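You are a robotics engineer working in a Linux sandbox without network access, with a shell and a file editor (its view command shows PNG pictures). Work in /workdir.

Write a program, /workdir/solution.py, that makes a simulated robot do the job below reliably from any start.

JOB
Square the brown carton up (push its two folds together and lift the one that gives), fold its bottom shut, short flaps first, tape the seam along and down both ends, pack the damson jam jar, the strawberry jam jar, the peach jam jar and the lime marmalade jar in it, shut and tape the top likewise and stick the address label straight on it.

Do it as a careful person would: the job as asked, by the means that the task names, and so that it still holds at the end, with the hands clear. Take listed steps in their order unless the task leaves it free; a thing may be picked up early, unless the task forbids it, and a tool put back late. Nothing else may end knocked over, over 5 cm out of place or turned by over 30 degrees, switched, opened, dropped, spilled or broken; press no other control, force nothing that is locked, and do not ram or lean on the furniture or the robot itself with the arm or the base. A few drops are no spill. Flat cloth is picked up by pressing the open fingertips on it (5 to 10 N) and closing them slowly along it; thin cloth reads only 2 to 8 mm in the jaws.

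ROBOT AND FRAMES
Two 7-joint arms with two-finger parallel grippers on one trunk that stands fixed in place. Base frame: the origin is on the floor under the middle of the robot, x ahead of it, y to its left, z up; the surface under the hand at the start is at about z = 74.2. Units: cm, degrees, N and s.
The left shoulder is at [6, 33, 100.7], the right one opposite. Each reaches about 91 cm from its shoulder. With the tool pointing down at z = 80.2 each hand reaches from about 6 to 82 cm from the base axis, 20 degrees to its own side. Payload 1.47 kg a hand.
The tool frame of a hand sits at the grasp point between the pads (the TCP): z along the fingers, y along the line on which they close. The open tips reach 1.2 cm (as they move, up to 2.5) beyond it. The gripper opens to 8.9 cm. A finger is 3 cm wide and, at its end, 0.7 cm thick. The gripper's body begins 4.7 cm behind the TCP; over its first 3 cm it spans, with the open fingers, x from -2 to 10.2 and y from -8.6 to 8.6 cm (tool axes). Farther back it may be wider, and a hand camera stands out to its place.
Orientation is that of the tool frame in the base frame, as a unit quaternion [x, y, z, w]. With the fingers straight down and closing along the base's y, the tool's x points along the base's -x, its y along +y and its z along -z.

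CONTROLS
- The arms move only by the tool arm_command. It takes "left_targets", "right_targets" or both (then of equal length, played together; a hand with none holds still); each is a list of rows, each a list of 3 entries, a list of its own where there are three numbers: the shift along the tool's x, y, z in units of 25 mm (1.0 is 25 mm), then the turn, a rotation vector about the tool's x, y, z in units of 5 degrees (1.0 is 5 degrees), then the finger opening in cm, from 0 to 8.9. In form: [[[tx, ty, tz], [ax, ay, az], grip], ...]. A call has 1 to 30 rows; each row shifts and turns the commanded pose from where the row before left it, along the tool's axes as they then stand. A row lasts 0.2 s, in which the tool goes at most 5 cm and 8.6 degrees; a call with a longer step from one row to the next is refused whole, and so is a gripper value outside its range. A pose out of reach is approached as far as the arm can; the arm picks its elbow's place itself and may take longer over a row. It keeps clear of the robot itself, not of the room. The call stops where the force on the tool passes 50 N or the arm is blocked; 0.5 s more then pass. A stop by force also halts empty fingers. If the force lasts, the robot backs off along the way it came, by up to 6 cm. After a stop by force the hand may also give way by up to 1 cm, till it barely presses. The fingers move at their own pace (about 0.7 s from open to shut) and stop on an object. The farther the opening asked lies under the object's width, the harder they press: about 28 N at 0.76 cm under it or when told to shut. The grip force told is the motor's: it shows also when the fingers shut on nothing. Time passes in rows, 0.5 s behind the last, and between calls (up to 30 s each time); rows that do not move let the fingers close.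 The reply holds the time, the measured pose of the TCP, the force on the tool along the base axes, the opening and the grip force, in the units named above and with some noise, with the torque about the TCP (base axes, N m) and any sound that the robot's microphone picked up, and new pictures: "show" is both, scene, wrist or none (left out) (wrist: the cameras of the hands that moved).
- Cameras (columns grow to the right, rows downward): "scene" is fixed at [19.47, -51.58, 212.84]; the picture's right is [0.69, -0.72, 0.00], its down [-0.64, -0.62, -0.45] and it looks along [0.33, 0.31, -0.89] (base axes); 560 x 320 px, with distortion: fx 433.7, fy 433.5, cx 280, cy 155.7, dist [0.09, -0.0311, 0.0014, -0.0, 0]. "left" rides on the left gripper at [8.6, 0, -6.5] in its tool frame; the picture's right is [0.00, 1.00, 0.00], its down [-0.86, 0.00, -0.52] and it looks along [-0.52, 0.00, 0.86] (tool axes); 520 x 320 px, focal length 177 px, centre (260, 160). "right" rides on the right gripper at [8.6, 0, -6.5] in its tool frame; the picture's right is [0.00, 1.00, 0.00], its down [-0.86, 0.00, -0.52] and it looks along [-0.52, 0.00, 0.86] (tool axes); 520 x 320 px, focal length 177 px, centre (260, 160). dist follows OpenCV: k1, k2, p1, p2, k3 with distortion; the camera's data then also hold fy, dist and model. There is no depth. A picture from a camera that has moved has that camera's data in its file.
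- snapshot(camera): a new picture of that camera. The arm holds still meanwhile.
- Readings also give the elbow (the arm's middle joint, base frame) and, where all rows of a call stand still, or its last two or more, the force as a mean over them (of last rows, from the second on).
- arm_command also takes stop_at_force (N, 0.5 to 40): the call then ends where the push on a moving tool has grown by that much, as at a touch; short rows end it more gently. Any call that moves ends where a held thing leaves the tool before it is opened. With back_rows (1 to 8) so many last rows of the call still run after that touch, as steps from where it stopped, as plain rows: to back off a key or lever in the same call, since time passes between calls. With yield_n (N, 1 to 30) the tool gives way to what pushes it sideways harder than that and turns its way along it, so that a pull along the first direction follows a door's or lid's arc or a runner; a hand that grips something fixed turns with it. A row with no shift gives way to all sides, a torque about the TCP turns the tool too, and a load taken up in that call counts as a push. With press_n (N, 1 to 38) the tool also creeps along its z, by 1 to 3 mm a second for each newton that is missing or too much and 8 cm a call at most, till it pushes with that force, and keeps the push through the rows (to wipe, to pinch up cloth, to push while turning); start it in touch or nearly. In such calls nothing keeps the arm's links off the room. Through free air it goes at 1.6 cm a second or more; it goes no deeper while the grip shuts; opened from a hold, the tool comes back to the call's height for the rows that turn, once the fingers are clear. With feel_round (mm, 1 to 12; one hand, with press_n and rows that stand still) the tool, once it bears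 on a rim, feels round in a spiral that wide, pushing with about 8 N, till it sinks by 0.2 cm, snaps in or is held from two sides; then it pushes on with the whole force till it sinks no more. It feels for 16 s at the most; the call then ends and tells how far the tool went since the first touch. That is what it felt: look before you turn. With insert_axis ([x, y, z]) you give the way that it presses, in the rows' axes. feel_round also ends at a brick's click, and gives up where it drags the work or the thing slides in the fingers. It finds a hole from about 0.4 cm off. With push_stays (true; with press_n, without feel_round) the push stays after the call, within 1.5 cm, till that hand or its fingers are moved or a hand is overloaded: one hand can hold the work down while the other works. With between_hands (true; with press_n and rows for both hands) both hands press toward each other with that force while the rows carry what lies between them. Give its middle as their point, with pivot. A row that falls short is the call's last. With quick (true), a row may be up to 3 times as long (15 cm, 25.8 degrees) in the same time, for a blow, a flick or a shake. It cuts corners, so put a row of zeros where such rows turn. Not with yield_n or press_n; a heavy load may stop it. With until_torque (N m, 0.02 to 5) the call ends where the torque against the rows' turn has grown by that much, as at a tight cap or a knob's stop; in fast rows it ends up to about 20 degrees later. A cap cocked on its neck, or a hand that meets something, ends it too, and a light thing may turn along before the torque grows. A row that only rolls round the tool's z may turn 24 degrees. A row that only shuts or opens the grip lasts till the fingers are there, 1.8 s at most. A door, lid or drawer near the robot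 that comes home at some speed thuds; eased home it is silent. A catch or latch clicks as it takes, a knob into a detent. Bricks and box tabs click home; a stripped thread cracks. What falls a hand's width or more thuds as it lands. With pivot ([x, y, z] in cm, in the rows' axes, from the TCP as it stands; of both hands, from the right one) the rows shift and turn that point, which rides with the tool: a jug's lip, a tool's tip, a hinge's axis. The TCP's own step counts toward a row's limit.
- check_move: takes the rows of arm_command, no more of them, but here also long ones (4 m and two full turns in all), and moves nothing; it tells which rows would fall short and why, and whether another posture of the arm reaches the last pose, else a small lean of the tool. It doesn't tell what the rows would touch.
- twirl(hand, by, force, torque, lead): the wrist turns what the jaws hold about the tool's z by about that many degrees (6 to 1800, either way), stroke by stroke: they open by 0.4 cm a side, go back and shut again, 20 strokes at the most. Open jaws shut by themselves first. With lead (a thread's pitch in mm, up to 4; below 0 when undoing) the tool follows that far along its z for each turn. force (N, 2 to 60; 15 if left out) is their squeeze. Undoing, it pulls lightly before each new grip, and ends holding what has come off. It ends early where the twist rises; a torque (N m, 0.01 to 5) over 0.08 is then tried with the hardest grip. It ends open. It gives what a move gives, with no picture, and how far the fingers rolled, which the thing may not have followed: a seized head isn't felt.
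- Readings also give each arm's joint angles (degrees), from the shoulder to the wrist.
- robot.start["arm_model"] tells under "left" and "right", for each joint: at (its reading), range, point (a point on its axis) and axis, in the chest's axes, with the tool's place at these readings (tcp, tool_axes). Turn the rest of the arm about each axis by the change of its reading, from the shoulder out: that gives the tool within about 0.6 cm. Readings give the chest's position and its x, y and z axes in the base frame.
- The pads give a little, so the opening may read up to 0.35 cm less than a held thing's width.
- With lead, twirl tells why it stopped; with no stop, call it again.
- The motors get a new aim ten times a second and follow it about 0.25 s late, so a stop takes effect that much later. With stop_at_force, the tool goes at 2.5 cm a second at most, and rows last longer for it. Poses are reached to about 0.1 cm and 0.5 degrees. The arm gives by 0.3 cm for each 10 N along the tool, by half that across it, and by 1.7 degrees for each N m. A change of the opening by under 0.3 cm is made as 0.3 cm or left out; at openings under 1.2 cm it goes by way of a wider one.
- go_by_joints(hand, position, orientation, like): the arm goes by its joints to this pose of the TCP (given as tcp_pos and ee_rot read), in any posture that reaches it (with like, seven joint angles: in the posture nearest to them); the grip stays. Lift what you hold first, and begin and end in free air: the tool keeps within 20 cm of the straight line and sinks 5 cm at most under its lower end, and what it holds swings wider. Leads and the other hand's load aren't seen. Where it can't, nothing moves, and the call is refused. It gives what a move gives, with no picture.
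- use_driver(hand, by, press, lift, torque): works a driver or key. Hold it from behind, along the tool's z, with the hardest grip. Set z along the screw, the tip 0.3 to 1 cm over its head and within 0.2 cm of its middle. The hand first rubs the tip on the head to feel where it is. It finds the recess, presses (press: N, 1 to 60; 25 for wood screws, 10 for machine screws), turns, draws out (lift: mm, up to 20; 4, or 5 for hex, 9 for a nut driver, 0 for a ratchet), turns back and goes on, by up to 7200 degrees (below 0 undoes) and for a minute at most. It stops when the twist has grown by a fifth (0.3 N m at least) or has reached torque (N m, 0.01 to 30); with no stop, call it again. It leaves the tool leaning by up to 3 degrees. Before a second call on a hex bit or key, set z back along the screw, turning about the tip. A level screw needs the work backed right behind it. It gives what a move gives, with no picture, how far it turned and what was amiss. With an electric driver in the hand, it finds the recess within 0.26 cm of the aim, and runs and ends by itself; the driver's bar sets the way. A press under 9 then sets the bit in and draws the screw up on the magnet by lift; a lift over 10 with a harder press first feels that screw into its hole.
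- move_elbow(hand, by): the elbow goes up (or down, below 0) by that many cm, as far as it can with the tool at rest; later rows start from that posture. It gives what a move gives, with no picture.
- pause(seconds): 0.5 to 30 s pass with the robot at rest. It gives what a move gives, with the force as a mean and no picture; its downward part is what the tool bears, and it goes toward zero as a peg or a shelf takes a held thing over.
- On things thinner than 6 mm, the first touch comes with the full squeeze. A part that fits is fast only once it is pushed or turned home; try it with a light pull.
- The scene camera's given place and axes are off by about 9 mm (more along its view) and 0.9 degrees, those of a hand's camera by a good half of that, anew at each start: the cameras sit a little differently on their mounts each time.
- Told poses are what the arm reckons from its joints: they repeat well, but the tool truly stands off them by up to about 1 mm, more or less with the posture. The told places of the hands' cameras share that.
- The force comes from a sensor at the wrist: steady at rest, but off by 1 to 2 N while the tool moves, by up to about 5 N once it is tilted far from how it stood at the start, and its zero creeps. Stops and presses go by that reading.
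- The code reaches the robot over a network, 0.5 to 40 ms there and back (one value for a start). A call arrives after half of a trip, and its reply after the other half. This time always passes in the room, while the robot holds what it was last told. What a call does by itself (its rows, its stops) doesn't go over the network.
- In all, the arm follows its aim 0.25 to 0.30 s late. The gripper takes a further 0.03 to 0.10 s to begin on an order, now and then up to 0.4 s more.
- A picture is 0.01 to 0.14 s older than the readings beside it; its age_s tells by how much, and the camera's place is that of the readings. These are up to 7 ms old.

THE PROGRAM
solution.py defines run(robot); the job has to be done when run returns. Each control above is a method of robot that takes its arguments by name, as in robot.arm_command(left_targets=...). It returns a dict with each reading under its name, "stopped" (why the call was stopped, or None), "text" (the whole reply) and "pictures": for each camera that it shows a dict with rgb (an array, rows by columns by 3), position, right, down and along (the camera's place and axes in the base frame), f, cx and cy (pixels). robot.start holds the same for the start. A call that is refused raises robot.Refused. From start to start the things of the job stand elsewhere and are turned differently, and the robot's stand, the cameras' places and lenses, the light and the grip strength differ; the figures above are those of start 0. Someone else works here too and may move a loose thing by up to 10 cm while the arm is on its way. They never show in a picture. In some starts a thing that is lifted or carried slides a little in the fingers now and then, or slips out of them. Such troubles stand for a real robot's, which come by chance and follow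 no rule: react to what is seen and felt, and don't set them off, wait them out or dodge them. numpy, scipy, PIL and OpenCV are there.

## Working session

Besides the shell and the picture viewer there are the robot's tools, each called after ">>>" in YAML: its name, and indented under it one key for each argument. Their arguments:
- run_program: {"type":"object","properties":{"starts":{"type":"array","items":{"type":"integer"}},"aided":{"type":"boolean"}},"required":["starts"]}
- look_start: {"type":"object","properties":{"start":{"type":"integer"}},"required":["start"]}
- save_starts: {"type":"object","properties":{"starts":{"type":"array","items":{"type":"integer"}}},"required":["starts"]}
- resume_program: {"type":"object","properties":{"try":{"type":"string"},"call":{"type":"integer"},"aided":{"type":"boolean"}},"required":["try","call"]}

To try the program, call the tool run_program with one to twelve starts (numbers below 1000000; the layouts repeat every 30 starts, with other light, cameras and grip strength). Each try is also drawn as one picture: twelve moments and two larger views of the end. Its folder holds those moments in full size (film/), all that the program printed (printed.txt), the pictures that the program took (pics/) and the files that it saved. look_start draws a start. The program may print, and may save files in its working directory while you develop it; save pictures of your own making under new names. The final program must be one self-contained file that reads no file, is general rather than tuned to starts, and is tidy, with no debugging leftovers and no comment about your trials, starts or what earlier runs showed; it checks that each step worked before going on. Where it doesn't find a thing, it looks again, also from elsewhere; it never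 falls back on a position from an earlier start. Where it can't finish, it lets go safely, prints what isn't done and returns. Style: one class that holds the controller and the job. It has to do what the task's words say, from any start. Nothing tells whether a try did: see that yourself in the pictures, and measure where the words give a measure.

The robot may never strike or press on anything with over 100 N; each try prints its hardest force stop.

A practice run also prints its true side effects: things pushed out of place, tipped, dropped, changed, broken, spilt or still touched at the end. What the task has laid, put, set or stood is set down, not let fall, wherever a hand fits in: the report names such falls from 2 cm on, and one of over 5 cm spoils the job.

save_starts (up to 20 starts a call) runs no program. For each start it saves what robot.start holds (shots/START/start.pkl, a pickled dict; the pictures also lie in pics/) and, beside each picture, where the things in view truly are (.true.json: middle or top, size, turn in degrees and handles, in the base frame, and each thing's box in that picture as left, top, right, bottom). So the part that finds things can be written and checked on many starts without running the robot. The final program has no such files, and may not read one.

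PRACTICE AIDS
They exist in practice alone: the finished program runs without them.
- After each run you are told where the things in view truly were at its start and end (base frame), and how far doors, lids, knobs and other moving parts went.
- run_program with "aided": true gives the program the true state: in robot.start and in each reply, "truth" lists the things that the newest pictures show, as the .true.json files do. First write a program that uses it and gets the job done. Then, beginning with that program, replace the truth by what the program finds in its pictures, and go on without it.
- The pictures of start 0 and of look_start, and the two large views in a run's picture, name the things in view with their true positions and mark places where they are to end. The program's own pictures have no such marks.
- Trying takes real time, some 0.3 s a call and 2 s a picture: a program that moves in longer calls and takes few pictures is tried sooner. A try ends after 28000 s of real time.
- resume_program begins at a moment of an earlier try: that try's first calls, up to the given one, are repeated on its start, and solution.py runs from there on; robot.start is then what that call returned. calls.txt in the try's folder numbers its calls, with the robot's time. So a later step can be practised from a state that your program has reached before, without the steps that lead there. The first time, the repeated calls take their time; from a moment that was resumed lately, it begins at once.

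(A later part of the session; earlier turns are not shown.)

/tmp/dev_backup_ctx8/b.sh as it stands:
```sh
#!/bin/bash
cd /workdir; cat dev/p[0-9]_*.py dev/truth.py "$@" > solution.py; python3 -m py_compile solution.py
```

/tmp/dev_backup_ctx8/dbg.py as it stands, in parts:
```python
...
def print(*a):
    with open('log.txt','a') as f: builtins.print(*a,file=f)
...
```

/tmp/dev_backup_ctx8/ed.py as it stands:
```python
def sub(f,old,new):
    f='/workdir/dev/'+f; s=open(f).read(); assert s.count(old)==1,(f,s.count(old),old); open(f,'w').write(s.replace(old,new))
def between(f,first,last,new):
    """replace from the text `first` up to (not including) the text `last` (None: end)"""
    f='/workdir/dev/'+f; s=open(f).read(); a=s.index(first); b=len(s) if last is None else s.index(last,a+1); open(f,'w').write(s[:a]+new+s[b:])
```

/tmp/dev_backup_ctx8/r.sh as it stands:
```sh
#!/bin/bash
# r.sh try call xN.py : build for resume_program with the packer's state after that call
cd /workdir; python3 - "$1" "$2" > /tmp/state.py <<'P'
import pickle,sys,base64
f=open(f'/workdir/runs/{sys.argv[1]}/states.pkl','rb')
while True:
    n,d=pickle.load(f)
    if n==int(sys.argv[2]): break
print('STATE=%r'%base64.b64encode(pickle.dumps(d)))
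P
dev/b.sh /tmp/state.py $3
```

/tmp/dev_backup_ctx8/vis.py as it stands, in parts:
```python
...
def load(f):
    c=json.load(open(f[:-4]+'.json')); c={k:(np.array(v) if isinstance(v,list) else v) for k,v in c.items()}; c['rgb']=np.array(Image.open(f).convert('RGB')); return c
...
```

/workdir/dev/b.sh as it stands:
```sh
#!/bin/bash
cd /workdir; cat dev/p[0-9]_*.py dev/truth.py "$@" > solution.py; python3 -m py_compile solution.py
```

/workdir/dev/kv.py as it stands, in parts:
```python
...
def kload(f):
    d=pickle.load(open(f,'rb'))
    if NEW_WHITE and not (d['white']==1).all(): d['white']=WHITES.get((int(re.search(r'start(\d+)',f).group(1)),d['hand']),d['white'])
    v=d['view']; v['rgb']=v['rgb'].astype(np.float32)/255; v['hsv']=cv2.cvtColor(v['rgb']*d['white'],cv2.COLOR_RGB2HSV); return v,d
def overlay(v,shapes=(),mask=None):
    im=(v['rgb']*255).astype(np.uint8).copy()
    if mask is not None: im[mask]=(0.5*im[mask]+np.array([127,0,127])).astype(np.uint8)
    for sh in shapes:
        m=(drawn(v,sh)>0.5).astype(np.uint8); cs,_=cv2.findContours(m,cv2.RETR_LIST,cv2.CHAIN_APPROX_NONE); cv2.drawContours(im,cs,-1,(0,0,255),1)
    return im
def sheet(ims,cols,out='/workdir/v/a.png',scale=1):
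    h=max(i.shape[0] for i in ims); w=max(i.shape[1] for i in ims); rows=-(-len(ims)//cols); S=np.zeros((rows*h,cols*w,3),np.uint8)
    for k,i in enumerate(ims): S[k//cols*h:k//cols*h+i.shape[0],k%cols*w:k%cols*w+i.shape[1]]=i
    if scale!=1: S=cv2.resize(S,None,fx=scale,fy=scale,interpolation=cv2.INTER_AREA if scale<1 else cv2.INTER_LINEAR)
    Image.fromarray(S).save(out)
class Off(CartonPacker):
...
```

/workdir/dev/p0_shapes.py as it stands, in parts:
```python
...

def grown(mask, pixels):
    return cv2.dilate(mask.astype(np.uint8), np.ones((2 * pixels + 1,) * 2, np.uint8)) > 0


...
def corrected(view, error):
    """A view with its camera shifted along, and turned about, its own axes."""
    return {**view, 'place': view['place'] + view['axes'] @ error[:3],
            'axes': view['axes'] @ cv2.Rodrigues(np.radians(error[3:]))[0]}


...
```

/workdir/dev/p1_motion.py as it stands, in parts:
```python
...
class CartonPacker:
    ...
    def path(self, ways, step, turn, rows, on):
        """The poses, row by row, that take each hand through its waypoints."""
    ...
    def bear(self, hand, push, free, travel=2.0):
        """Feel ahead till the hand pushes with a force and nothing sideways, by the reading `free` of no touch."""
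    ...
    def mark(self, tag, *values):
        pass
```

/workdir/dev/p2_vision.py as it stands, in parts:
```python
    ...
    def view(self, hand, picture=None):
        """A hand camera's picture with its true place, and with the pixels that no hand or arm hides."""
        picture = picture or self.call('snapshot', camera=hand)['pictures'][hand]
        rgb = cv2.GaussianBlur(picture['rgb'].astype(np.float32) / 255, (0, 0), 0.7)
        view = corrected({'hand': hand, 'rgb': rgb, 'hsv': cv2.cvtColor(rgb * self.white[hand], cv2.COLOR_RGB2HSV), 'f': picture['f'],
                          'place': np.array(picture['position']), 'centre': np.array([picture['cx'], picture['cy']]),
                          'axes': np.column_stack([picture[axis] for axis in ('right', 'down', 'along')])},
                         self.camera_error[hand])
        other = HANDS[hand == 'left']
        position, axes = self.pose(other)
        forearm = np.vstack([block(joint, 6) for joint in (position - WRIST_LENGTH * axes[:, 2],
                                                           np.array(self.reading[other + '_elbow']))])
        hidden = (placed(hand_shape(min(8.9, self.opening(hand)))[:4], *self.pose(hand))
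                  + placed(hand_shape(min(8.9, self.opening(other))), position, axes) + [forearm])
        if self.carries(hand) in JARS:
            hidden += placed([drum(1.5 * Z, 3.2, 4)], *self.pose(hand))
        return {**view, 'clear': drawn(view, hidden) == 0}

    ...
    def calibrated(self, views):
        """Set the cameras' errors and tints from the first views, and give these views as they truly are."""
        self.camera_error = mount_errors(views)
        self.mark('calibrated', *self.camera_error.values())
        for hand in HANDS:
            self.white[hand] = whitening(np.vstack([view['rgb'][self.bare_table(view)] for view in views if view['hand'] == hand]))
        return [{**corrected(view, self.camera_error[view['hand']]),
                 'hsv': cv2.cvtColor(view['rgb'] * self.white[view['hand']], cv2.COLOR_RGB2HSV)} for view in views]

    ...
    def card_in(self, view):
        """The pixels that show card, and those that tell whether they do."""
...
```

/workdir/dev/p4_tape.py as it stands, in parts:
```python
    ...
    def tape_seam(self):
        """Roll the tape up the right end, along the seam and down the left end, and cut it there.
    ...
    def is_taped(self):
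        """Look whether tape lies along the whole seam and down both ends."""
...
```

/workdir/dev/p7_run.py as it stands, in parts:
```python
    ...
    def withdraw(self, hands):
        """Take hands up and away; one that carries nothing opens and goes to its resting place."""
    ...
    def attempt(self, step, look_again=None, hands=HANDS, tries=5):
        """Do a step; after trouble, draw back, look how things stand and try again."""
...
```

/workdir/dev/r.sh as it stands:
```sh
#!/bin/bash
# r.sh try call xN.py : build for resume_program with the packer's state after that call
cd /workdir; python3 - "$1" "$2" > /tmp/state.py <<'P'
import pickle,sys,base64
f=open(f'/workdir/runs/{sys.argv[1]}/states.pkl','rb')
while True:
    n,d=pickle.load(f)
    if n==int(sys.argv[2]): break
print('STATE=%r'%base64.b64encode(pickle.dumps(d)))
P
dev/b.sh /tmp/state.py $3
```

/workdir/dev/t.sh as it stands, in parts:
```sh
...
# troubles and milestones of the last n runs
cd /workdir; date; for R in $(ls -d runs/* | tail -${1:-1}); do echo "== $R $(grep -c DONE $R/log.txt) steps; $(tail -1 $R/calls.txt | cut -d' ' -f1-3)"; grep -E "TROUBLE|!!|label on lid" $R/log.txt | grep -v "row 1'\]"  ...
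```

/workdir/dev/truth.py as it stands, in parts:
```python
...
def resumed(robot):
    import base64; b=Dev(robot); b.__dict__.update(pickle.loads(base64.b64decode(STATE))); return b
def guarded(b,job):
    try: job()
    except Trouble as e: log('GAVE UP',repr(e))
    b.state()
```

```bash
cd /workdir && f(){ sed -E 's/; the commanded pose is now the measured one//' | cut -c1-${1:-230}; }; awk '$1>=362 && $1<=385 || /^ /&&p {print; p=1; next} {p=0}' runs/080_start178/log.txt | f | head -40; echo; awk '$1>=400 && $1<=425 || /^ /&&p {print; p=1; next} {p=0}' runs/080_start1008/log.txt | f 250 | head -40; grep "gun in hand" runs/080_start1018/log.txt; sed -n 138,146p runs/076_start178/calls.txt | cut -c1-100
```

```text
362 fit peach jam jar [62.19  0.47] 0.9
362 fit lime marmalade jar None 0
365 jar gripped L[-68.2,21.1,30.7] F[-0.0,0.8,-0.8] w6.1 [-3,-29,-1,119,0,90,-4] R[-25.2,17.9,-2.8] F[0.1,-0.6,-1.0] w4.9 [20,48,15,76,-14,56,-22]
367 over carton L[-68.1,21.1,30.7] F[-0.0,0.3,-0.8] w6.1 [-3,-29,-1,119,0,90,-4] R[0.5,-2.9,17.0] F[0.1,-1.2,-3.0] w4.9 [0,10,5,102,-12,60,-28]
368 jar down L[-68.1,21.1,30.7] F[0.4,0.3,-0.6] w6.1 [-3,-29,-1,119,0,90,-4] R[3.3,-2.9,3.2] F[0.5,-0.9,-3.3] w4.1 [-1,23,2,109,-16,41,-25]
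      bat=-33.5 baw=90.4 rt=-1.5 rw=89.6 babo=90.0 rbo=89.7 ft=-27.4 fbo=90.0 lt=-1.3 | bc[-0.1,7.3,-0.3] djj[-4.4,2.9,-1.2] sjj[4.9,3.2,-1.2] pjj[3.5,-2.5,2.1] baw[-0.1,-7.1,-0.3] rw[10.1,0.0,-0.3] -52.0
369 TROUBLE a jar did not get down to its place L[-68.1,21.1,30.7] F[0.4,0.3,-0.6] w6.1 [-3,-29,-1,119,0,90,-4] R[3.3,-2.9,3.2] F[0.5,-0.9,-3.3] w4.1 [-1,23,2,109,-16,41,-25]
374 carton fit upright [ 63.97 -30.41 -51.73  -0.04   0.15 -34.84 -27.98] 0.97
      true [64.0,-30.3,78.9] -51.8 wall 89.6
374 lid damson jam jar [-4.4  2.6] 0.75
374 lid strawberry jam jar [5.  3.2] 0.85
375 over carton L[-68.2,20.8,31.6] F[-0.0,0.4,-0.7] w8.9 [-3,-29,-1,119,0,90,-4] R[0.6,-2.8,17.0] F[0.4,-1.2,-2.8] w4.1 [0,10,5,103,-13,59,-27]
376 jar down L[-68.2,20.8,31.6] F[-0.3,0.3,-1.0] w8.9 [-3,-29,-1,119,0,90,-4] R[4.1,-3.0,0.1] F[0.7,-0.8,-0.9] w4.1 [-1,27,2,109,-17,37,-24]
      baw=90.4 rw=89.6 rbo=89.7 babo=90.0 bat=-33.5 rt=-1.5 fbo=90.0 lbo=89.7 ft=-27.4 | bc[-0.1,7.3,-0.3] djj[-4.4,2.9,-1.2] sjj[4.9,3.2,-1.2] pjj[4.2,-2.5,-0.9] baw[-0.0,-7.1,-0.3] rw[10.1,0.1,-0.3] -52.0
382 carton fit upright [ 63.98 -30.43 -51.59   0.09   0.08 -34.85 -28.02] 0.96
      true [64.0,-30.3,78.9] -51.8 wall 89.6
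382 lid damson jam jar [-4.4  2.8] 0.74
382 lid strawberry jam jar [5.  3.2] 0.84
382 lid peach jam jar [ 5.  -2.6] 0.79
382 DONE packing the peach jam jar L[-68.2,20.9,31.6] F[-0.0,0.1,-0.7] w8.9 [-3,-29,-1,118,0,90,-4] R[-4.2,-5.4,31.1] F[0.1,-1.5,-1.5] w8.9 [-1,-7,4,106,0,63,3]
384 fit lime marmalade jar [67.57 -8.99] 0.94

401 carton fit upright [ 61.01 -25.93 -47.24  -0.36   0.75 -33.33 -25.03] 0.95
      true [61.0,-26.1,78.9] -47.2 wall 88.5
402 short ready L[-13.5,-0.0,8.9] F[-1.4,0.2,0.3] w0.0 [36,23,7,116,-25,0,20] R[13.4,0.6,9.0] F[-0.3,-0.8,0.1] w0.0 [-3,34,0,80,5,61,40]
403 short over L[-5.5,0.0,5.4] F[0.1,1.8,5.7] w0.0 [38,39,7,96,-23,3,18] R[5.3,0.6,4.0] F[-0.4,-1.0,3.5] w0.0 [2,26,0,101,5,47,46]
406 short released L[-17.1,7.8,17.7] F[-0.2,0.9,-0.3] w0.0 [0,11,40,121,-1,10,-9] R[7.4,0.5,18.7] F[-0.3,-0.4,-0.6] w0.0 [0,21,0,83,4,70,46]
      rt=53.1 ft=-27.3 bat=-29.3 lt=50.8 rw=88.5 lw=88.5 baw=91.5 rbo=89.7 fbo=90.0 | bc[-0.2,7.1,-0.3] djj[-4.8,3.0,-1.2] sjj[4.9,2.8,-1.2] pjj[-4.8,-3.1,-1.2] lmj[4.9,-2.9,-1.2] rw[10.2,-0.1,-0.3] lw[-10.1,-0.2,-0.3] baw[0.2,-7.3,-0.3] -47.0
413 carton fit upright [ 61.26 -26.02 -46.76  -0.23  14.17 -31.99 -23.2 ] 0.89
413 carton fit upright [ 61.38 -25.87 -46.92  -0.1   15.33 -34.38 -20.69] 0.89
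413 carton fit upright [ 61.32 -25.93 -47.18  -0.76  12.47 -33.62 -21.43] 0.89
      flaps back top flap=-29.3 left top flap=50.8 front top flap=-27.3 right top flap=53.1 left bottom flap=89.7 back bottom flap=90.0
      true [61.0,-26.1,78.9] -47.0 wall 88.5
414 TROUBLE the short flaps sprang back L[-61.2,25.2,31.5] F[-0.7,0.4,0.0] w8.9 [-7,-29,1,119,0,90,-6] R[-4.9,-5.4,31.0] F[-0.1,-0.5,-0.3] w8.9 [4,-13,4,112,-2,63,10]
424 carton fit upright [ 61.09 -26.12 -47.14  -0.38  14.63 -28.76 -25.03] 0.92
424 carton fit upright [ 61.04 -26.18 -46.97  -0.61  10.73 -27.6  -26.06] 0.9
424 carton fit upright [ 61.02 -26.15 -46.99  -0.45  12.76 -27.12 -26.05] 0.91
      flaps back top flap=-29.3 left top flap=50.8 front top flap=-27.3 right top flap=53.1 left bottom flap=89.7 back bottom flap=90.0
      true [61.0,-26.1,78.9] -47.0 wall 88.5
425 tape [-0.21 -0.1  -0.18] 1.59
145 gun in hand [43.35  0.03  0.1 ] 0.99
149 gun in hand [43.99 -0.05  0.03] 0.97
447 gun in hand [44.41 -0.09  0.22] 0.99
451 gun in hand [70.55 -2.09  2.67] 0.72
475 gun in hand [45.27 -0.16  0.3 ] 0.99
479 gun in hand [46.01 -0.18  0.24] 0.97
138 266.1 s arm_command
139 266.1 s snapshot
140 269.8 s arm_command
141 272.0 s arm_command
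142 273.6 s go_by_joints
143 275.8 s arm_command
144 275.8 s snapshot
145 277.1 s arm_command
146 279.0 s go_by_joints
```

```bash
cd /workdir && cat > /tmp/a.py <<'E'
exec(open('/workdir/dev/kv.py').read())
import os
fs=sorted(glob.glob('/workdir/runs/080_start1008/k*.pkl'))
ims=[]
for f in [f for f in fs if 406<int(os.path.basename(f)[1:4])<414]:
    v,d=kload(f); o=Off(d); card,counts=o.card_in(v); print(f,d['white'])
    ims+=[overlay(v),overlay(v,mask=card&counts)]
sheet(ims,2)
E
python3 /tmp/a.py; sed -n '/^425/,/^470/p' runs/080_start1008/log.txt | sed -E 's/ L\[.*//' | cut -c1-150 | head -30
```

```text
/workdir/runs/080_start1008/k409_right.pkl [0.99 1.02 0.99]
/workdir/runs/080_start1008/k411_left.pkl [1.04 1.04 0.93]
425 tape [-0.21 -0.1  -0.18] 1.59
426 short ready
427 short over
430 short released
      rt=53.2 ft=-27.3 bat=-29.3 lt=52.3 rw=88.5 lw=88.5 baw=91.5 rbo=89.7 fbo=90.0 | bc[-0.3,7.2,-0.3] djj[-4.9,3.1,-1.2] sjj[4.7,2.9,-1.2] pjj[-5.0,
437 carton fit upright [ 60.91 -26.25 -48.17  -0.66  53.89 -26.14 -27.88] 0.91
437 carton fit upright [ 61.01 -26.19 -47.94  -1.04  55.1  -27.48 -26.03] 0.92
437 carton fit upright [ 60.97 -26.15 -48.05  -0.83  53.63 -26.6  -25.33] 0.91
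      flaps back top flap=-29.3 left top flap=52.3 front top flap=-27.3 right top flap=53.2 left bottom flap=89.7 back bottom flap=90.0
      true [60.9,-26.1,78.9] -47.2 wall 88.5
441 shorts held
443 pinched
444 far flap
446 near ready
447 near flap
448 near held
452 over
453 hold
460 shut
      lt=90.0 ft=90.3 bat=90.3 lw=88.5 lbo=89.7 baw=91.5 rt=90.0 fbo=90.0 babo=90.0 | bc[-0.4,7.3,-0.3] djj[-5.0,3.1,-1.2] sjj[4.6,3.0,-1.2] pjj[-5.0,
463 carton fit upright [ 60.57 -26.13 -47.72  -0.46  90.    90.    90.  ] 0.95
      true [60.9,-25.9,78.9] -47.8 wall 88.5
467 gun fit [ 68.01 -66.22   2.29] 0.86
471 gun fit [ 67.86 -66.21   2.15] 0.89
473 at gun
475 gun level
476 gun in hand [43.86 -0.05 -0.13] 0.99
478 elbow [-21.7  15.5   8.4  94.   46.4  49.4  97.4] [  8.4    1.48  -5.39 -12.23 -19.   -32.31 -38.75 -44.94 -50.73]
480 gun in hand [43.08  0.07 -0.45] 0.99
482 roll 12.8 -6.0 3 0 f=-0.3,-0.1 at [11.8,-5.9] aim [11.9,-5.9] F[0.1,-0.5,-4.3] LF[-0.0,0.3,17.9]
```

View /workdir/v/a.png

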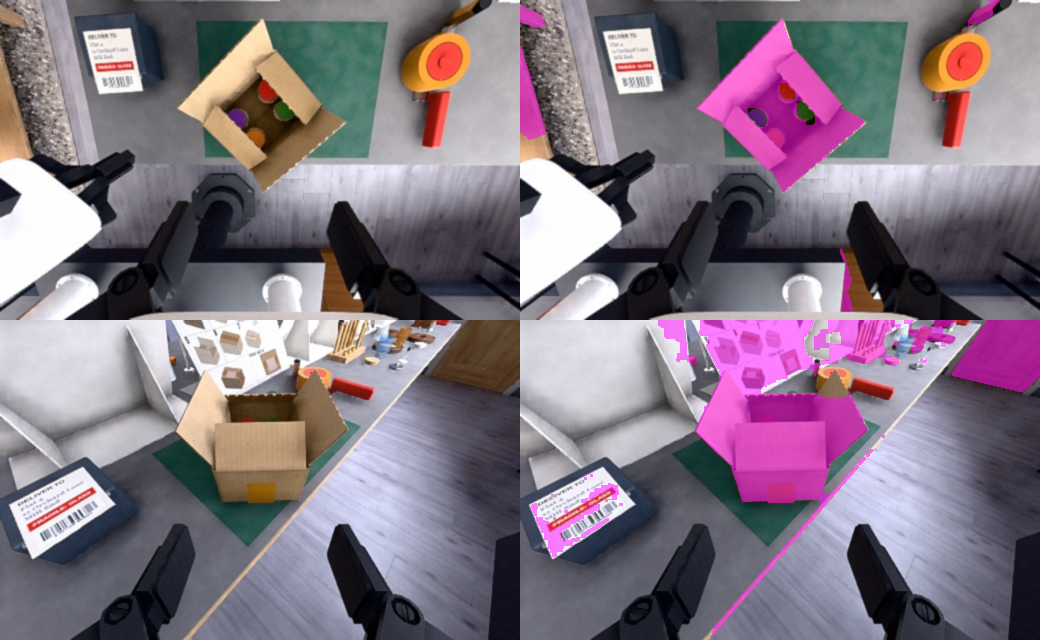

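```bash
cd /workdir && cat dev/cardfit.py | head -40; python3 - <<'E'
exec(open('/workdir/dev/ed.py').read())
sub('p0_shapes.py','''def grown(mask, pixels):''','''def balanced(rgb, white):
    """Hue, saturation and brightness as under white light. What is overexposed counts as the strongest colour of its pixel."""
    whitened = rgb * white
    return cv2.cvtColor(np.where(rgb > 0.97, whitened.max(-1, keepdims=True), whitened), cv2.COLOR_RGB2HSV)


def grown(mask, pixels):''')
sub('p2_vision.py',"cv2.cvtColor(rgb * self.white[hand], cv2.COLOR_RGB2HSV)","balanced(rgb, self.white[hand])")
sub('p2_vision.py',"""        return [{**corrected(view, self.camera_error[view['hand']]),
                 'hsv': cv2.cvtColor(view['rgb'] * self.white[view['hand']], cv2.COLOR_RGB2HSV)} for view in views]""",
"""        return [{**corrected(view, self.camera_error[view['hand']]), 'hsv': balanced(view['rgb'], self.white[view['hand']])}
                for view in views]""")
sub('kv.py',"v['hsv']=cv2.cvtColor(v['rgb']*d['white'],cv2.COLOR_RGB2HSV)","v['hsv']=cv2.cvtColor(v['rgb']*d['white'],cv2.COLOR_RGB2HSV) if os.environ.get('OLD') else balanced(v['rgb'],d['white'])")
E
python3 /tmp/a.py
```

```text
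exec(open('/workdir/dev/cardbench.py').read().split("if __name__")[0])
from multiprocessing import Pool
cv2.setNumThreads(1)
class Quiet(Off):
    def mark(s,*a): pass
def one(c):
    f,a,stance,v=c; view,d=kload(f); o=Quiet(d); o.leans=np.array(o.leans,float)
    g,_,w=o.fit_carton([view],stance,False); T=d['truth']; e=None
    if 'left wall' in T and 'right wall' in T and stance!='flat' and w is not None:
        t=(np.array(T['left wall']['centre'])+T['right wall']['centre'])[:2]/2; e=np.linalg.norm(w[:2]-t),np.linalg.norm(v[:2]-t)
    return g,w,e
if __name__=='__main__':
    C=cases(sys.argv[1]); R=Pool().map(one,C)
    for st in ('flat','lying','on flaps','upright'):
        I=[i for i,c in enumerate(C) if c[2]==st]; E=np.array([R[i][2] for i in I if R[i][2] and R[i][0]>.88 and C[i][1]>.88]+[(0,0)])
        print(st,len(I),'old',np.percentile([C[i][1] for i in I],[2,5,10,50]),'new',np.percentile([R[i][0] for i in I],[2,5,10,50]),'err new',np.percentile(E[:,0],[50,90,100]),'old',np.percentile(E[:,1],[50,90,100]))
    for c,r in zip(C,R):
        if r[0]<0.93 or (r[2] and r[2][0]>0.6): print(c[0][14:-10],c[2],c[1],'%.2f'%r[0],r[2] and np.round(r[2],1),end=' | ')
/workdir/runs/080_start1008/k409_right.pkl [0.99 1.02 0.99]
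/workdir/runs/080_start1008/k411_left.pkl [1.04 1.04 0.93]
```

View /workdir/v/a.png

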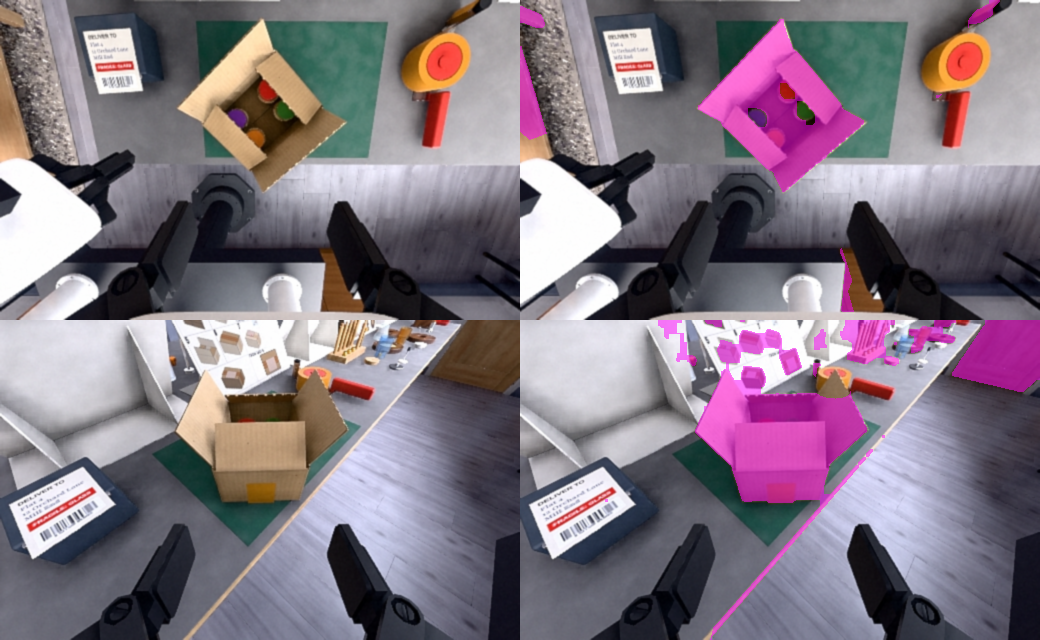

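```bash
cd /workdir && nproc; time python3 dev/cardfit.py '0[78][06]*' 2>&1 | cut -c1-1500
```

```text
2
flat 44 old [0.96 0.96 0.96 0.96] new [0.96 0.96 0.96 0.96] err new [0. 0. 0.] old [0. 0. 0.]
lying 26 old [0.94 0.94 0.94 0.96] new [0.94 0.94 0.94 0.96] err new [0.18 0.28 0.38] old [0.17 0.27 0.39]
on flaps 88 old [0.94 0.95 0.95 0.96] new [0.94 0.95 0.95 0.96] err new [0.12 0.2  0.3 ] old [0.12 0.21 0.3 ]
upright 145 old [0.93 0.93 0.94 0.96] new [0.93 0.93 0.94 0.96] err new [0.1  0.2  0.38] old [0.11 0.2  0.39]
076_start162/k349 upright 0.93 0.93 [0.1 0.1] | 076_start162/k407 upright 0.86 0.86 [0.3 0.3] | 080_start1018/k389 upright 0.93 0.93 [0.1 0.1] | 080_start183/k559 upright 0.92 0.92 [0.1 0.1] | 
real	1m37.831s
user	3m8.809s
sys	0m2.049s
```

```bash
cd /workdir && cat > dev/x2.py <<'E'
def run(robot):
    b=resumed(robot); b.peek=('gun down',)
    def job():
        b.withdraw(['right'])
        b.attempt(b.bring_gun, hands=['right'])
        b.mark('before'); b.bear('left',-18*Z,np.array([0,0,-0.7])); b.mark('after')
        b.tape_seam(); b.attempt(b.put_gun_back, hands=['right']); b.mark('taped',b.is_taped())
    guarded(b,job)
E
dev/r.sh 076_start178 140 dev/x2.py
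```

```text
(no output)
```

>>> resume_program:
  try: "076_start178"
  call: 140
  aided: true

```text
start 178: the program crashed; ended at 478 s after 126 calls; force stops 0; side effects: none; picture: runs/081_start178/film.png
truly, at the start (base frame, cm): damson jam jar middle [59.6, -5.8, 77.1], turned 28.0 degrees; brown carton inside top [62.8, -30.6, 81.5], turned -98.0 degrees; strawberry jam jar middle [58.4, 11.2, 77.1], turned -7.0 degrees; peach jam jar middle [68.8, 10.1, 77.1], turned -137.0 degrees; lime marmalade jar middle [67.8, -8.7, 77.1], turned -176.0 degrees; address label middle [79.4, -0.8, 81.5], turned -87.0 degrees; brown carton left bottom flap middle [59.5, -27.1, 75.0], turned to 0.0 degrees (shut 90.0, open 0.0); brown carton front bottom flap middle [58.7, -30.0, 74.4], turned to 0.0 degrees (shut 90.0, open 0.0); brown carton left wall middle [67.2, -28.1, 75.0], turned to 2.0 degrees (shut 90.0, open 0.0); brown carton back bottom flap middle [56.8, -43.9, 75.3], turned to 0.0 degrees (shut 90.0, open 0.0); brown carton back wall middle [64.8, -45.0, 75.3], turned to 178.0 degrees (shut 90.0, open 0.0); brown carton left top flap middle [74.9, -29.2, 75.0], turned to 0.0 degrees (shut 90.0, open 0.0); brown carton front top flap middle [74.8, -32.3, 74.4], turned to 0.0 degrees (shut 90.0, open 0.0); brown carton back top flap middle [72.9, -46.1, 75.3], turned to 0.0 degrees (shut 90.0, open 0.0)
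truly, at the end (base frame, cm): brown carton middle [59.0, -34.5, 85.8], turned -47.0 degrees; damson jam jar middle [59.6, -5.8, 77.1], turned 28.0 degrees; brown carton inside top [64.3, -29.6, 89.8], turned -47.0 degrees; strawberry jam jar middle [58.4, 11.2, 77.1], turned -7.0 degrees; peach jam jar middle [68.8, 10.1, 77.1], turned -137.0 degrees; lime marmalade jar middle [67.8, -8.7, 77.1], turned -176.0 degrees; address label middle [79.4, -0.8, 81.5], turned -87.0 degrees; brown carton front bottom flap middle [61.6, -32.1, 90.4], turned to 90.2 degrees (shut 90.0, open 0.0); brown carton left bottom flap middle [59.8, -24.8, 90.0], turned to 89.9 degrees (shut 90.0, open 0.0); brown carton back bottom flap middle [67.0, -27.3, 90.4], turned to 90.2 degrees (shut 90.0, open 0.0); brown carton left wall middle [57.4, -22.1, 85.8], turned to 89.4 degrees (shut 90.0, open 0.0); brown carton back wall middle [69.6, -24.8, 85.8], turned to 90.6 degrees (shut 90.0, open 0.0); brown carton front top flap middle [59.0, -34.5, 77.7], turned to -0.3 degrees (shut 90.0, open 0.0); brown carton left top flap middle [57.4, -22.1, 78.1], turned to 0.0 degrees (shut 90.0, open 0.0); brown carton back top flap middle [69.6, -24.9, 77.7], turned to 1.4 degrees (shut 90.0, open 0.0)
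truly, parts that move: brown carton left bottom flap turns from 90 (shut) to 0 (open) degrees: 0 at the start, 0 to 102.8 on the way, 89.9 at the end; brown carton front bottom flap turns from 90 (shut) to 0 (open) degrees: 0 at the start, 0 to 90.3 on the way, 90.2 at the end; brown carton left wall turns from 90 (shut) to 0 (open) degrees: 2 at the start, 2 to 134.9 on the way, 89.4 at the end; brown carton back bottom flap turns from 90 (shut) to 0 (open) degrees: 0 at the start, -0.4 to 90.3 on the way, 90.2 at the end; brown carton back wall turns from 90 (shut) to 0 (open) degrees: 178 at the start, 45.1 to 178 on the way, 90.6 at the end; brown carton left top flap turns from 90 (shut) to 0 (open) degrees: 0 at the start, 0 to 0 on the way, 0 at the end; brown carton front top flap turns from 90 (shut) to 0 (open) degrees: 0 at the start, -0.8 to 1.3 on the way, -0.3 at the end; brown carton back top flap turns from 90 (shut) to 0 (open) degrees: 0 at the start, 0 to 1.6 on the way, 1.4 at the end
Traceback (most recent call last):
  File "solution.py", line 1798, in run
    guarded(b,job)
    ~~~~~~~^^^^^^^
  File "solution.py", line 1787, in guarded
    try: job()
         ~~~^^
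  File "solution.py", line 1797, in job
    b.tape_seam(); b.attempt(b.put_gun_back, hands=['right']); b.mark('taped',b.is_taped())
                                                               ~~~~~~^^^^^^^^^^^^^^^^^^^^^^
  File "solution.py", line 1754, in mark
    if values: return log(s.ncall,tag,*[np.round(v,2) if v is not None and not isinstance(v,str) else v for v in values])
                                        ~~~~~~~~^^^^^
numpy._core._exceptions._UFuncOutputCastingError: Cannot cast ufunc 'multiply' output from dtype('float64') to dtype('bool') with casting rule 'same_kind'
```

```bash
cd /workdir && grep -v roll runs/081_start178/log.txt | sed -E 's/\[-?[0-9]+,[-0-9,]*\]//g' | cut -c1-170 | head -50
```

```text
144 gun fit [ 72.13 -51.37 -45.83] 0.87
146 gun fit [ 72.09 -51.33 -46.5 ] 0.87
150 gun fit [ 71.96 -51.26 -46.33] 0.96
152 at gun L[-4.8,-0.3,6.6] F[-0.7,0.3,5.6] w3.6  R[16.0,-10.4,-10.7] F[0.4,-0.5,-0.2] w6.5 
157 gun down L[-4.7,-0.3,6.6] F[0.3,0.4,5.2] w3.6  R[31.3,-24.7,-11.2] F[-0.2,-0.9,2.0] w2.2 
      fbo=84.2 babo=84.4 lw=89.4 lt=0.0 ft=0.8 rw=89.4 rt=-0.0 | bc[0.0,-7.2,0.0] lw[-10.0,0.1,0.0] rw[10.3,-0.1,0.0] None
164 gun fit [ 71.57 -67.56   2.65] 0.87
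166 carton fit on flaps [ 64.08 -29.99 -48.24  -0.42  90.    90.    90.  ] 0.98
      true [64.2,-30.0,85.8] -48.4 wall 89.4
170 gun fit [ 71.59 -67.58   2.83] 0.87
174 gun fit [ 71.48 -67.57   2.53] 0.92
176 at gun L[-4.8,-0.2,6.6] F[0.9,0.5,5.4] w3.6  R[31.9,-23.6,-10.2] F[0.3,-1.0,-1.6] w6.5 
179 gun in hand [48.65  0.24  0.09] 0.98
181 elbow [-17.9  27.    0.4  65.4  36.9  65.9 110.6] [22.33 15.08  7.76]
183 gun in hand [49.13  0.19  0.11] 0.98
249 gun down L[-66.6,24.5,23.7] F[0.1,0.4,-0.3] w0.0  R[32.5,-23.2,-8.6] F[-1.8,-1.3,20.3] w2.2 
      rw=89.4 rbo=89.9 fbo=90.2 | rw[10.1,0.5,0.0] -47.0
256 gun fit [ 72.23 -67.73   2.63] 0.86
258 carton fit on flaps [ 64.24 -29.64 -47.12  -0.34  90.    90.    90.  ] 0.97
      true [64.3,-29.7,85.8] -47.6 wall 89.4
258 tape [0.44 0.43 0.42 0.42 0.41 0.41 0.41] 1.09
262 tape [0.38 0.37 0.37] 1.15
266 tape [0.42 0.42 0.43] 1.08
```

```bash
cd /workdir; grep -l "" runs/*/printed.txt | xargs grep -H "Stopped" | cut -c1-170 | tail -20
```

```text
runs/066_start72/printed.txt:Stopped because neither hand reaches the strawberry jam jar. Not done: packing the strawberry jam jar, packing the peach jam jar, packing the
runs/066_start88/printed.txt:Stopped because the carton is not to be seen as it should stand. Not done: turning it over, opening it wide, packing the damson jam jar, pack
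runs/067_start39/printed.txt:Stopped because hard stop. Not done: shutting and taping its top, sticking the label on.
runs/067_start41/printed.txt:Stopped because the right hand missed the near flap. Not done: shutting and taping its top, sticking the label on.
runs/067_start46/printed.txt:Stopped because the tape does not lie along the seam and down both ends. Not done: shutting and taping its top, sticking the label on.
runs/067_start47/printed.txt:Stopped because the tape does not lie along the seam and down both ends. Not done: shutting and taping its top, sticking the label on.
runs/068_start39/printed.txt:Stopped because a hand could not reach its place. Not done: shutting and taping its bottom, turning it over, opening it wide, packing the dam
runs/068_start41/printed.txt:Stopped because a hand could not reach its place. Not done: shutting and taping its bottom, turning it over, opening it wide, packing the dam
runs/068_start46/printed.txt:Stopped because a hand could not reach its place. Not done: shutting and taping its top, sticking the label on.
runs/068_start52/printed.txt:Stopped because a hand could not reach its place. Not done: shutting and taping its top, sticking the label on.
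runs/071_start55/printed.txt:Stopped because the lime marmalade jar is not to be seen standing on the table. Not done: packing the lime marmalade jar, shutting and taping
runs/071_start57/printed.txt:Stopped because the lime marmalade jar is not to be seen standing on the table. Not done: packing the lime marmalade jar, shutting and taping
runs/072_start119/printed.txt:Stopped because the left hand missed the far flap. Not done: shutting and taping its top, sticking the label on.
runs/072_start120/printed.txt:Stopped because the left hand missed the far flap. Not done: shutting and taping its top, sticking the label on.
runs/073_start123/printed.txt:Stopped because a hand could not reach its place. Not done: shutting and taping its top, sticking the label on.
runs/073_start125/printed.txt:Stopped because a hand could not reach its place. Not done: shutting and taping its top, sticking the label on.
runs/073_start135/printed.txt:Stopped because a hand could not reach its place. Not done: shutting and taping its top, sticking the label on.
runs/075_start156/printed.txt:Stopped because the carton is not to be seen as it should stand. Not done: squaring the carton up, standing it bottom up, shutting and tapin
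runs/075_start178/printed.txt:Stopped because the carton is not to be seen as it should stand. Not done: opening it wide, packing the damson jam jar, packing the strawber
runs/076_start173/printed.txt:Stopped because the packing mat is not to be seen. Not done: looking the table over, finding the jars, squaring the carton up, standing it b
```

>>> look_start:
  start: 3

```text
clock: 0.0
left_tcp_pos: [48.46, 20.44, 98.59]
left_ee_rot: [0.0, 1.0, 0.0, 0.0]
left_contact_force: [0.0, 0.0, 0.0]
left_torque: [0.0, 0.0, 0.0]
left_gripper_width: 8.88
left_finger_force: 0.0
left_joint angles: [35.6, -6.1, -18.5, 120.2, -2.1, 65.6, -161.8]
left_elbow: [8.49, 33.3, 130.41]
right_tcp_pos: [44.42, -12.84, 106.26]
right_ee_rot: [0.0, 1.0, 0.0, -0.001]
right_contact_force: [0.0, 0.0, 0.0]
right_torque: [0.0, 0.0, 0.0]
right_gripper_width: 8.88
right_finger_force: 0.0
right_joint angles: [50.1, -9.4, -20.5, 110.7, -3.3, 78.2, -149.5]
right_elbow: [7.39, -34.11, 130.41]
chest position: [0.01, -0.0, 100.71]
chest axes: [[1.0, -0.0002, 0.0], [0.0002, 1.0, 0.0], [0.0, 0.0, 1.0]]
pictures: runs/082_start3/pics/000_scene.png, runs/082_start3/pics/000_right.png, runs/082_start3/pics/000_left.png
```

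```bash
cd /workdir
ls runs/082_start3/pics; python3 - <<'E'
import json,glob
for f in sorted(glob.glob('/workdir/shots/3/pics/*scene*.true.json'))[:1]:
    T=json.load(open(f)); T=T['things'] if isinstance(T,dict) else T
    for t in T: print({k:v for k,v in t.items() if k not in('box',)})
E
```

```text
000_left.json
000_left.png
000_right.json
000_right.png
000_scene.json
000_scene.png
{'name': 'brown carton', 'centre': [65.1, -14.5, 74.4], 'size': [20.0, 9.1, 0.4], 'yaw': -72.0, 'tilt': 0, 'foot_top_z': [74.2, 74.5]}
{'name': 'damson jam jar', 'centre': [44.9, 10.2, 77.1], 'size': [5.0, 5.0, 6.2], 'yaw': -85.0, 'tilt': 0, 'foot_top_z': [74.0, 80.2]}
{'name': 'brown carton inside', 'top': [61.3, -15.7, 81.5], 'size': [18.8, 12.8], 'yaw': -72.0}
{'name': 'strawberry jam jar', 'centre': [56.1, 5.8, 77.1], 'size': [5.0, 5.0, 6.2], 'yaw': 152.0, 'tilt': 0, 'foot_top_z': [74.0, 80.2]}
{'name': 'peach jam jar', 'centre': [57.3, 18.6, 77.1], 'size': [5.0, 5.0, 6.2], 'yaw': 33.0, 'tilt': 0, 'foot_top_z': [74.0, 80.2]}
{'name': 'lime marmalade jar', 'centre': [47.4, 21.1, 77.1], 'size': [5.0, 5.0, 6.2], 'yaw': 178.0, 'tilt': 0, 'foot_top_z': [74.0, 80.2]}
{'name': 'address label', 'centre': [68.4, 7.0, 81.5], 'size': [9.2, 11.4, 0.0], 'yaw': -92.0, 'tilt': 0, 'foot_top_z': [81.4, 81.6]}
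{'name': 'brown carton left bottom flap', 'centre': [56.8, -14.0, 75.0], 'handles': [[54.9, -16.9, 75.1]], 'moves': 'turns', 'axis': [0.3, -0.95, 0.03], 'pivot': [60.2, -12.9, 75.0], 'now': 0.0, 'shut_open': [90.0, 0.0]}
{'name': 'label feeder', 'centre': [71.0, 7.0, 77.7], 'size': [12.0, 11.8, 7.5], 'yaw': -92.0, 'tilt': 0, 'foot_top_z': [74.0, 81.5]}
{'name': 'brown carton front bottom flap', 'centre': [57.4, -17.0, 74.4], 'handles': [[53.8, -14.7, 74.4]], 'moves': 'turns', 'axis': [-0.3, 0.95, 0.0], 'pivot': [60.8, -15.9, 74.4], 'now': 0.0, 'shut_open': [90.0, 0.0]}
{'name': 'brown carton left wall', 'centre': [64.2, -11.7, 75.0], 'moves': 'turns', 'axis': [-0.95, -0.3, 0.0], 'pivot': [66.3, -18.3, 75.1], 'now': 2.0, 'shut_open': [90.0, 0.0]}
{'name': 'brown carton back bottom flap', 'centre': [61.6, -30.3, 75.3], 'handles': [[59.9, -34.2, 75.3]], 'moves': 'turns', 'axis': [0.3, -0.95, 0.0], 'pivot': [65.0, -29.3, 75.3], 'now': 0.0, 'shut_open': [90.0, 0.0]}
{'name': 'brown carton left top flap', 'centre': [71.6, -9.3, 75.0], 'handles': [[74.2, -8.5, 75.0]], 'moves': 'turns', 'axis': [-0.3, 0.95, -0.03], 'pivot': [68.2, -10.4, 75.0], 'now': 0.0, 'shut_open': [90.0, 0.0]}
{'name': 'brown carton back wall', 'centre': [69.3, -27.9, 75.3], 'moves': 'turns', 'axis': [-0.95, -0.3, 0.0], 'pivot': [72.3, -37.4, 75.1], 'now': 178.0, 'shut_open': [90.0, 0.0]}
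{'name': 'brown carton front top flap', 'centre': [72.9, -12.1, 74.4], 'handles': [[75.5, -11.3, 74.4]], 'moves': 'turns', 'axis': [0.3, -0.95, 0.0], 'pivot': [69.5, -13.2, 74.4], 'now': 0.0, 'shut_open': [90.0, 0.0]}
```

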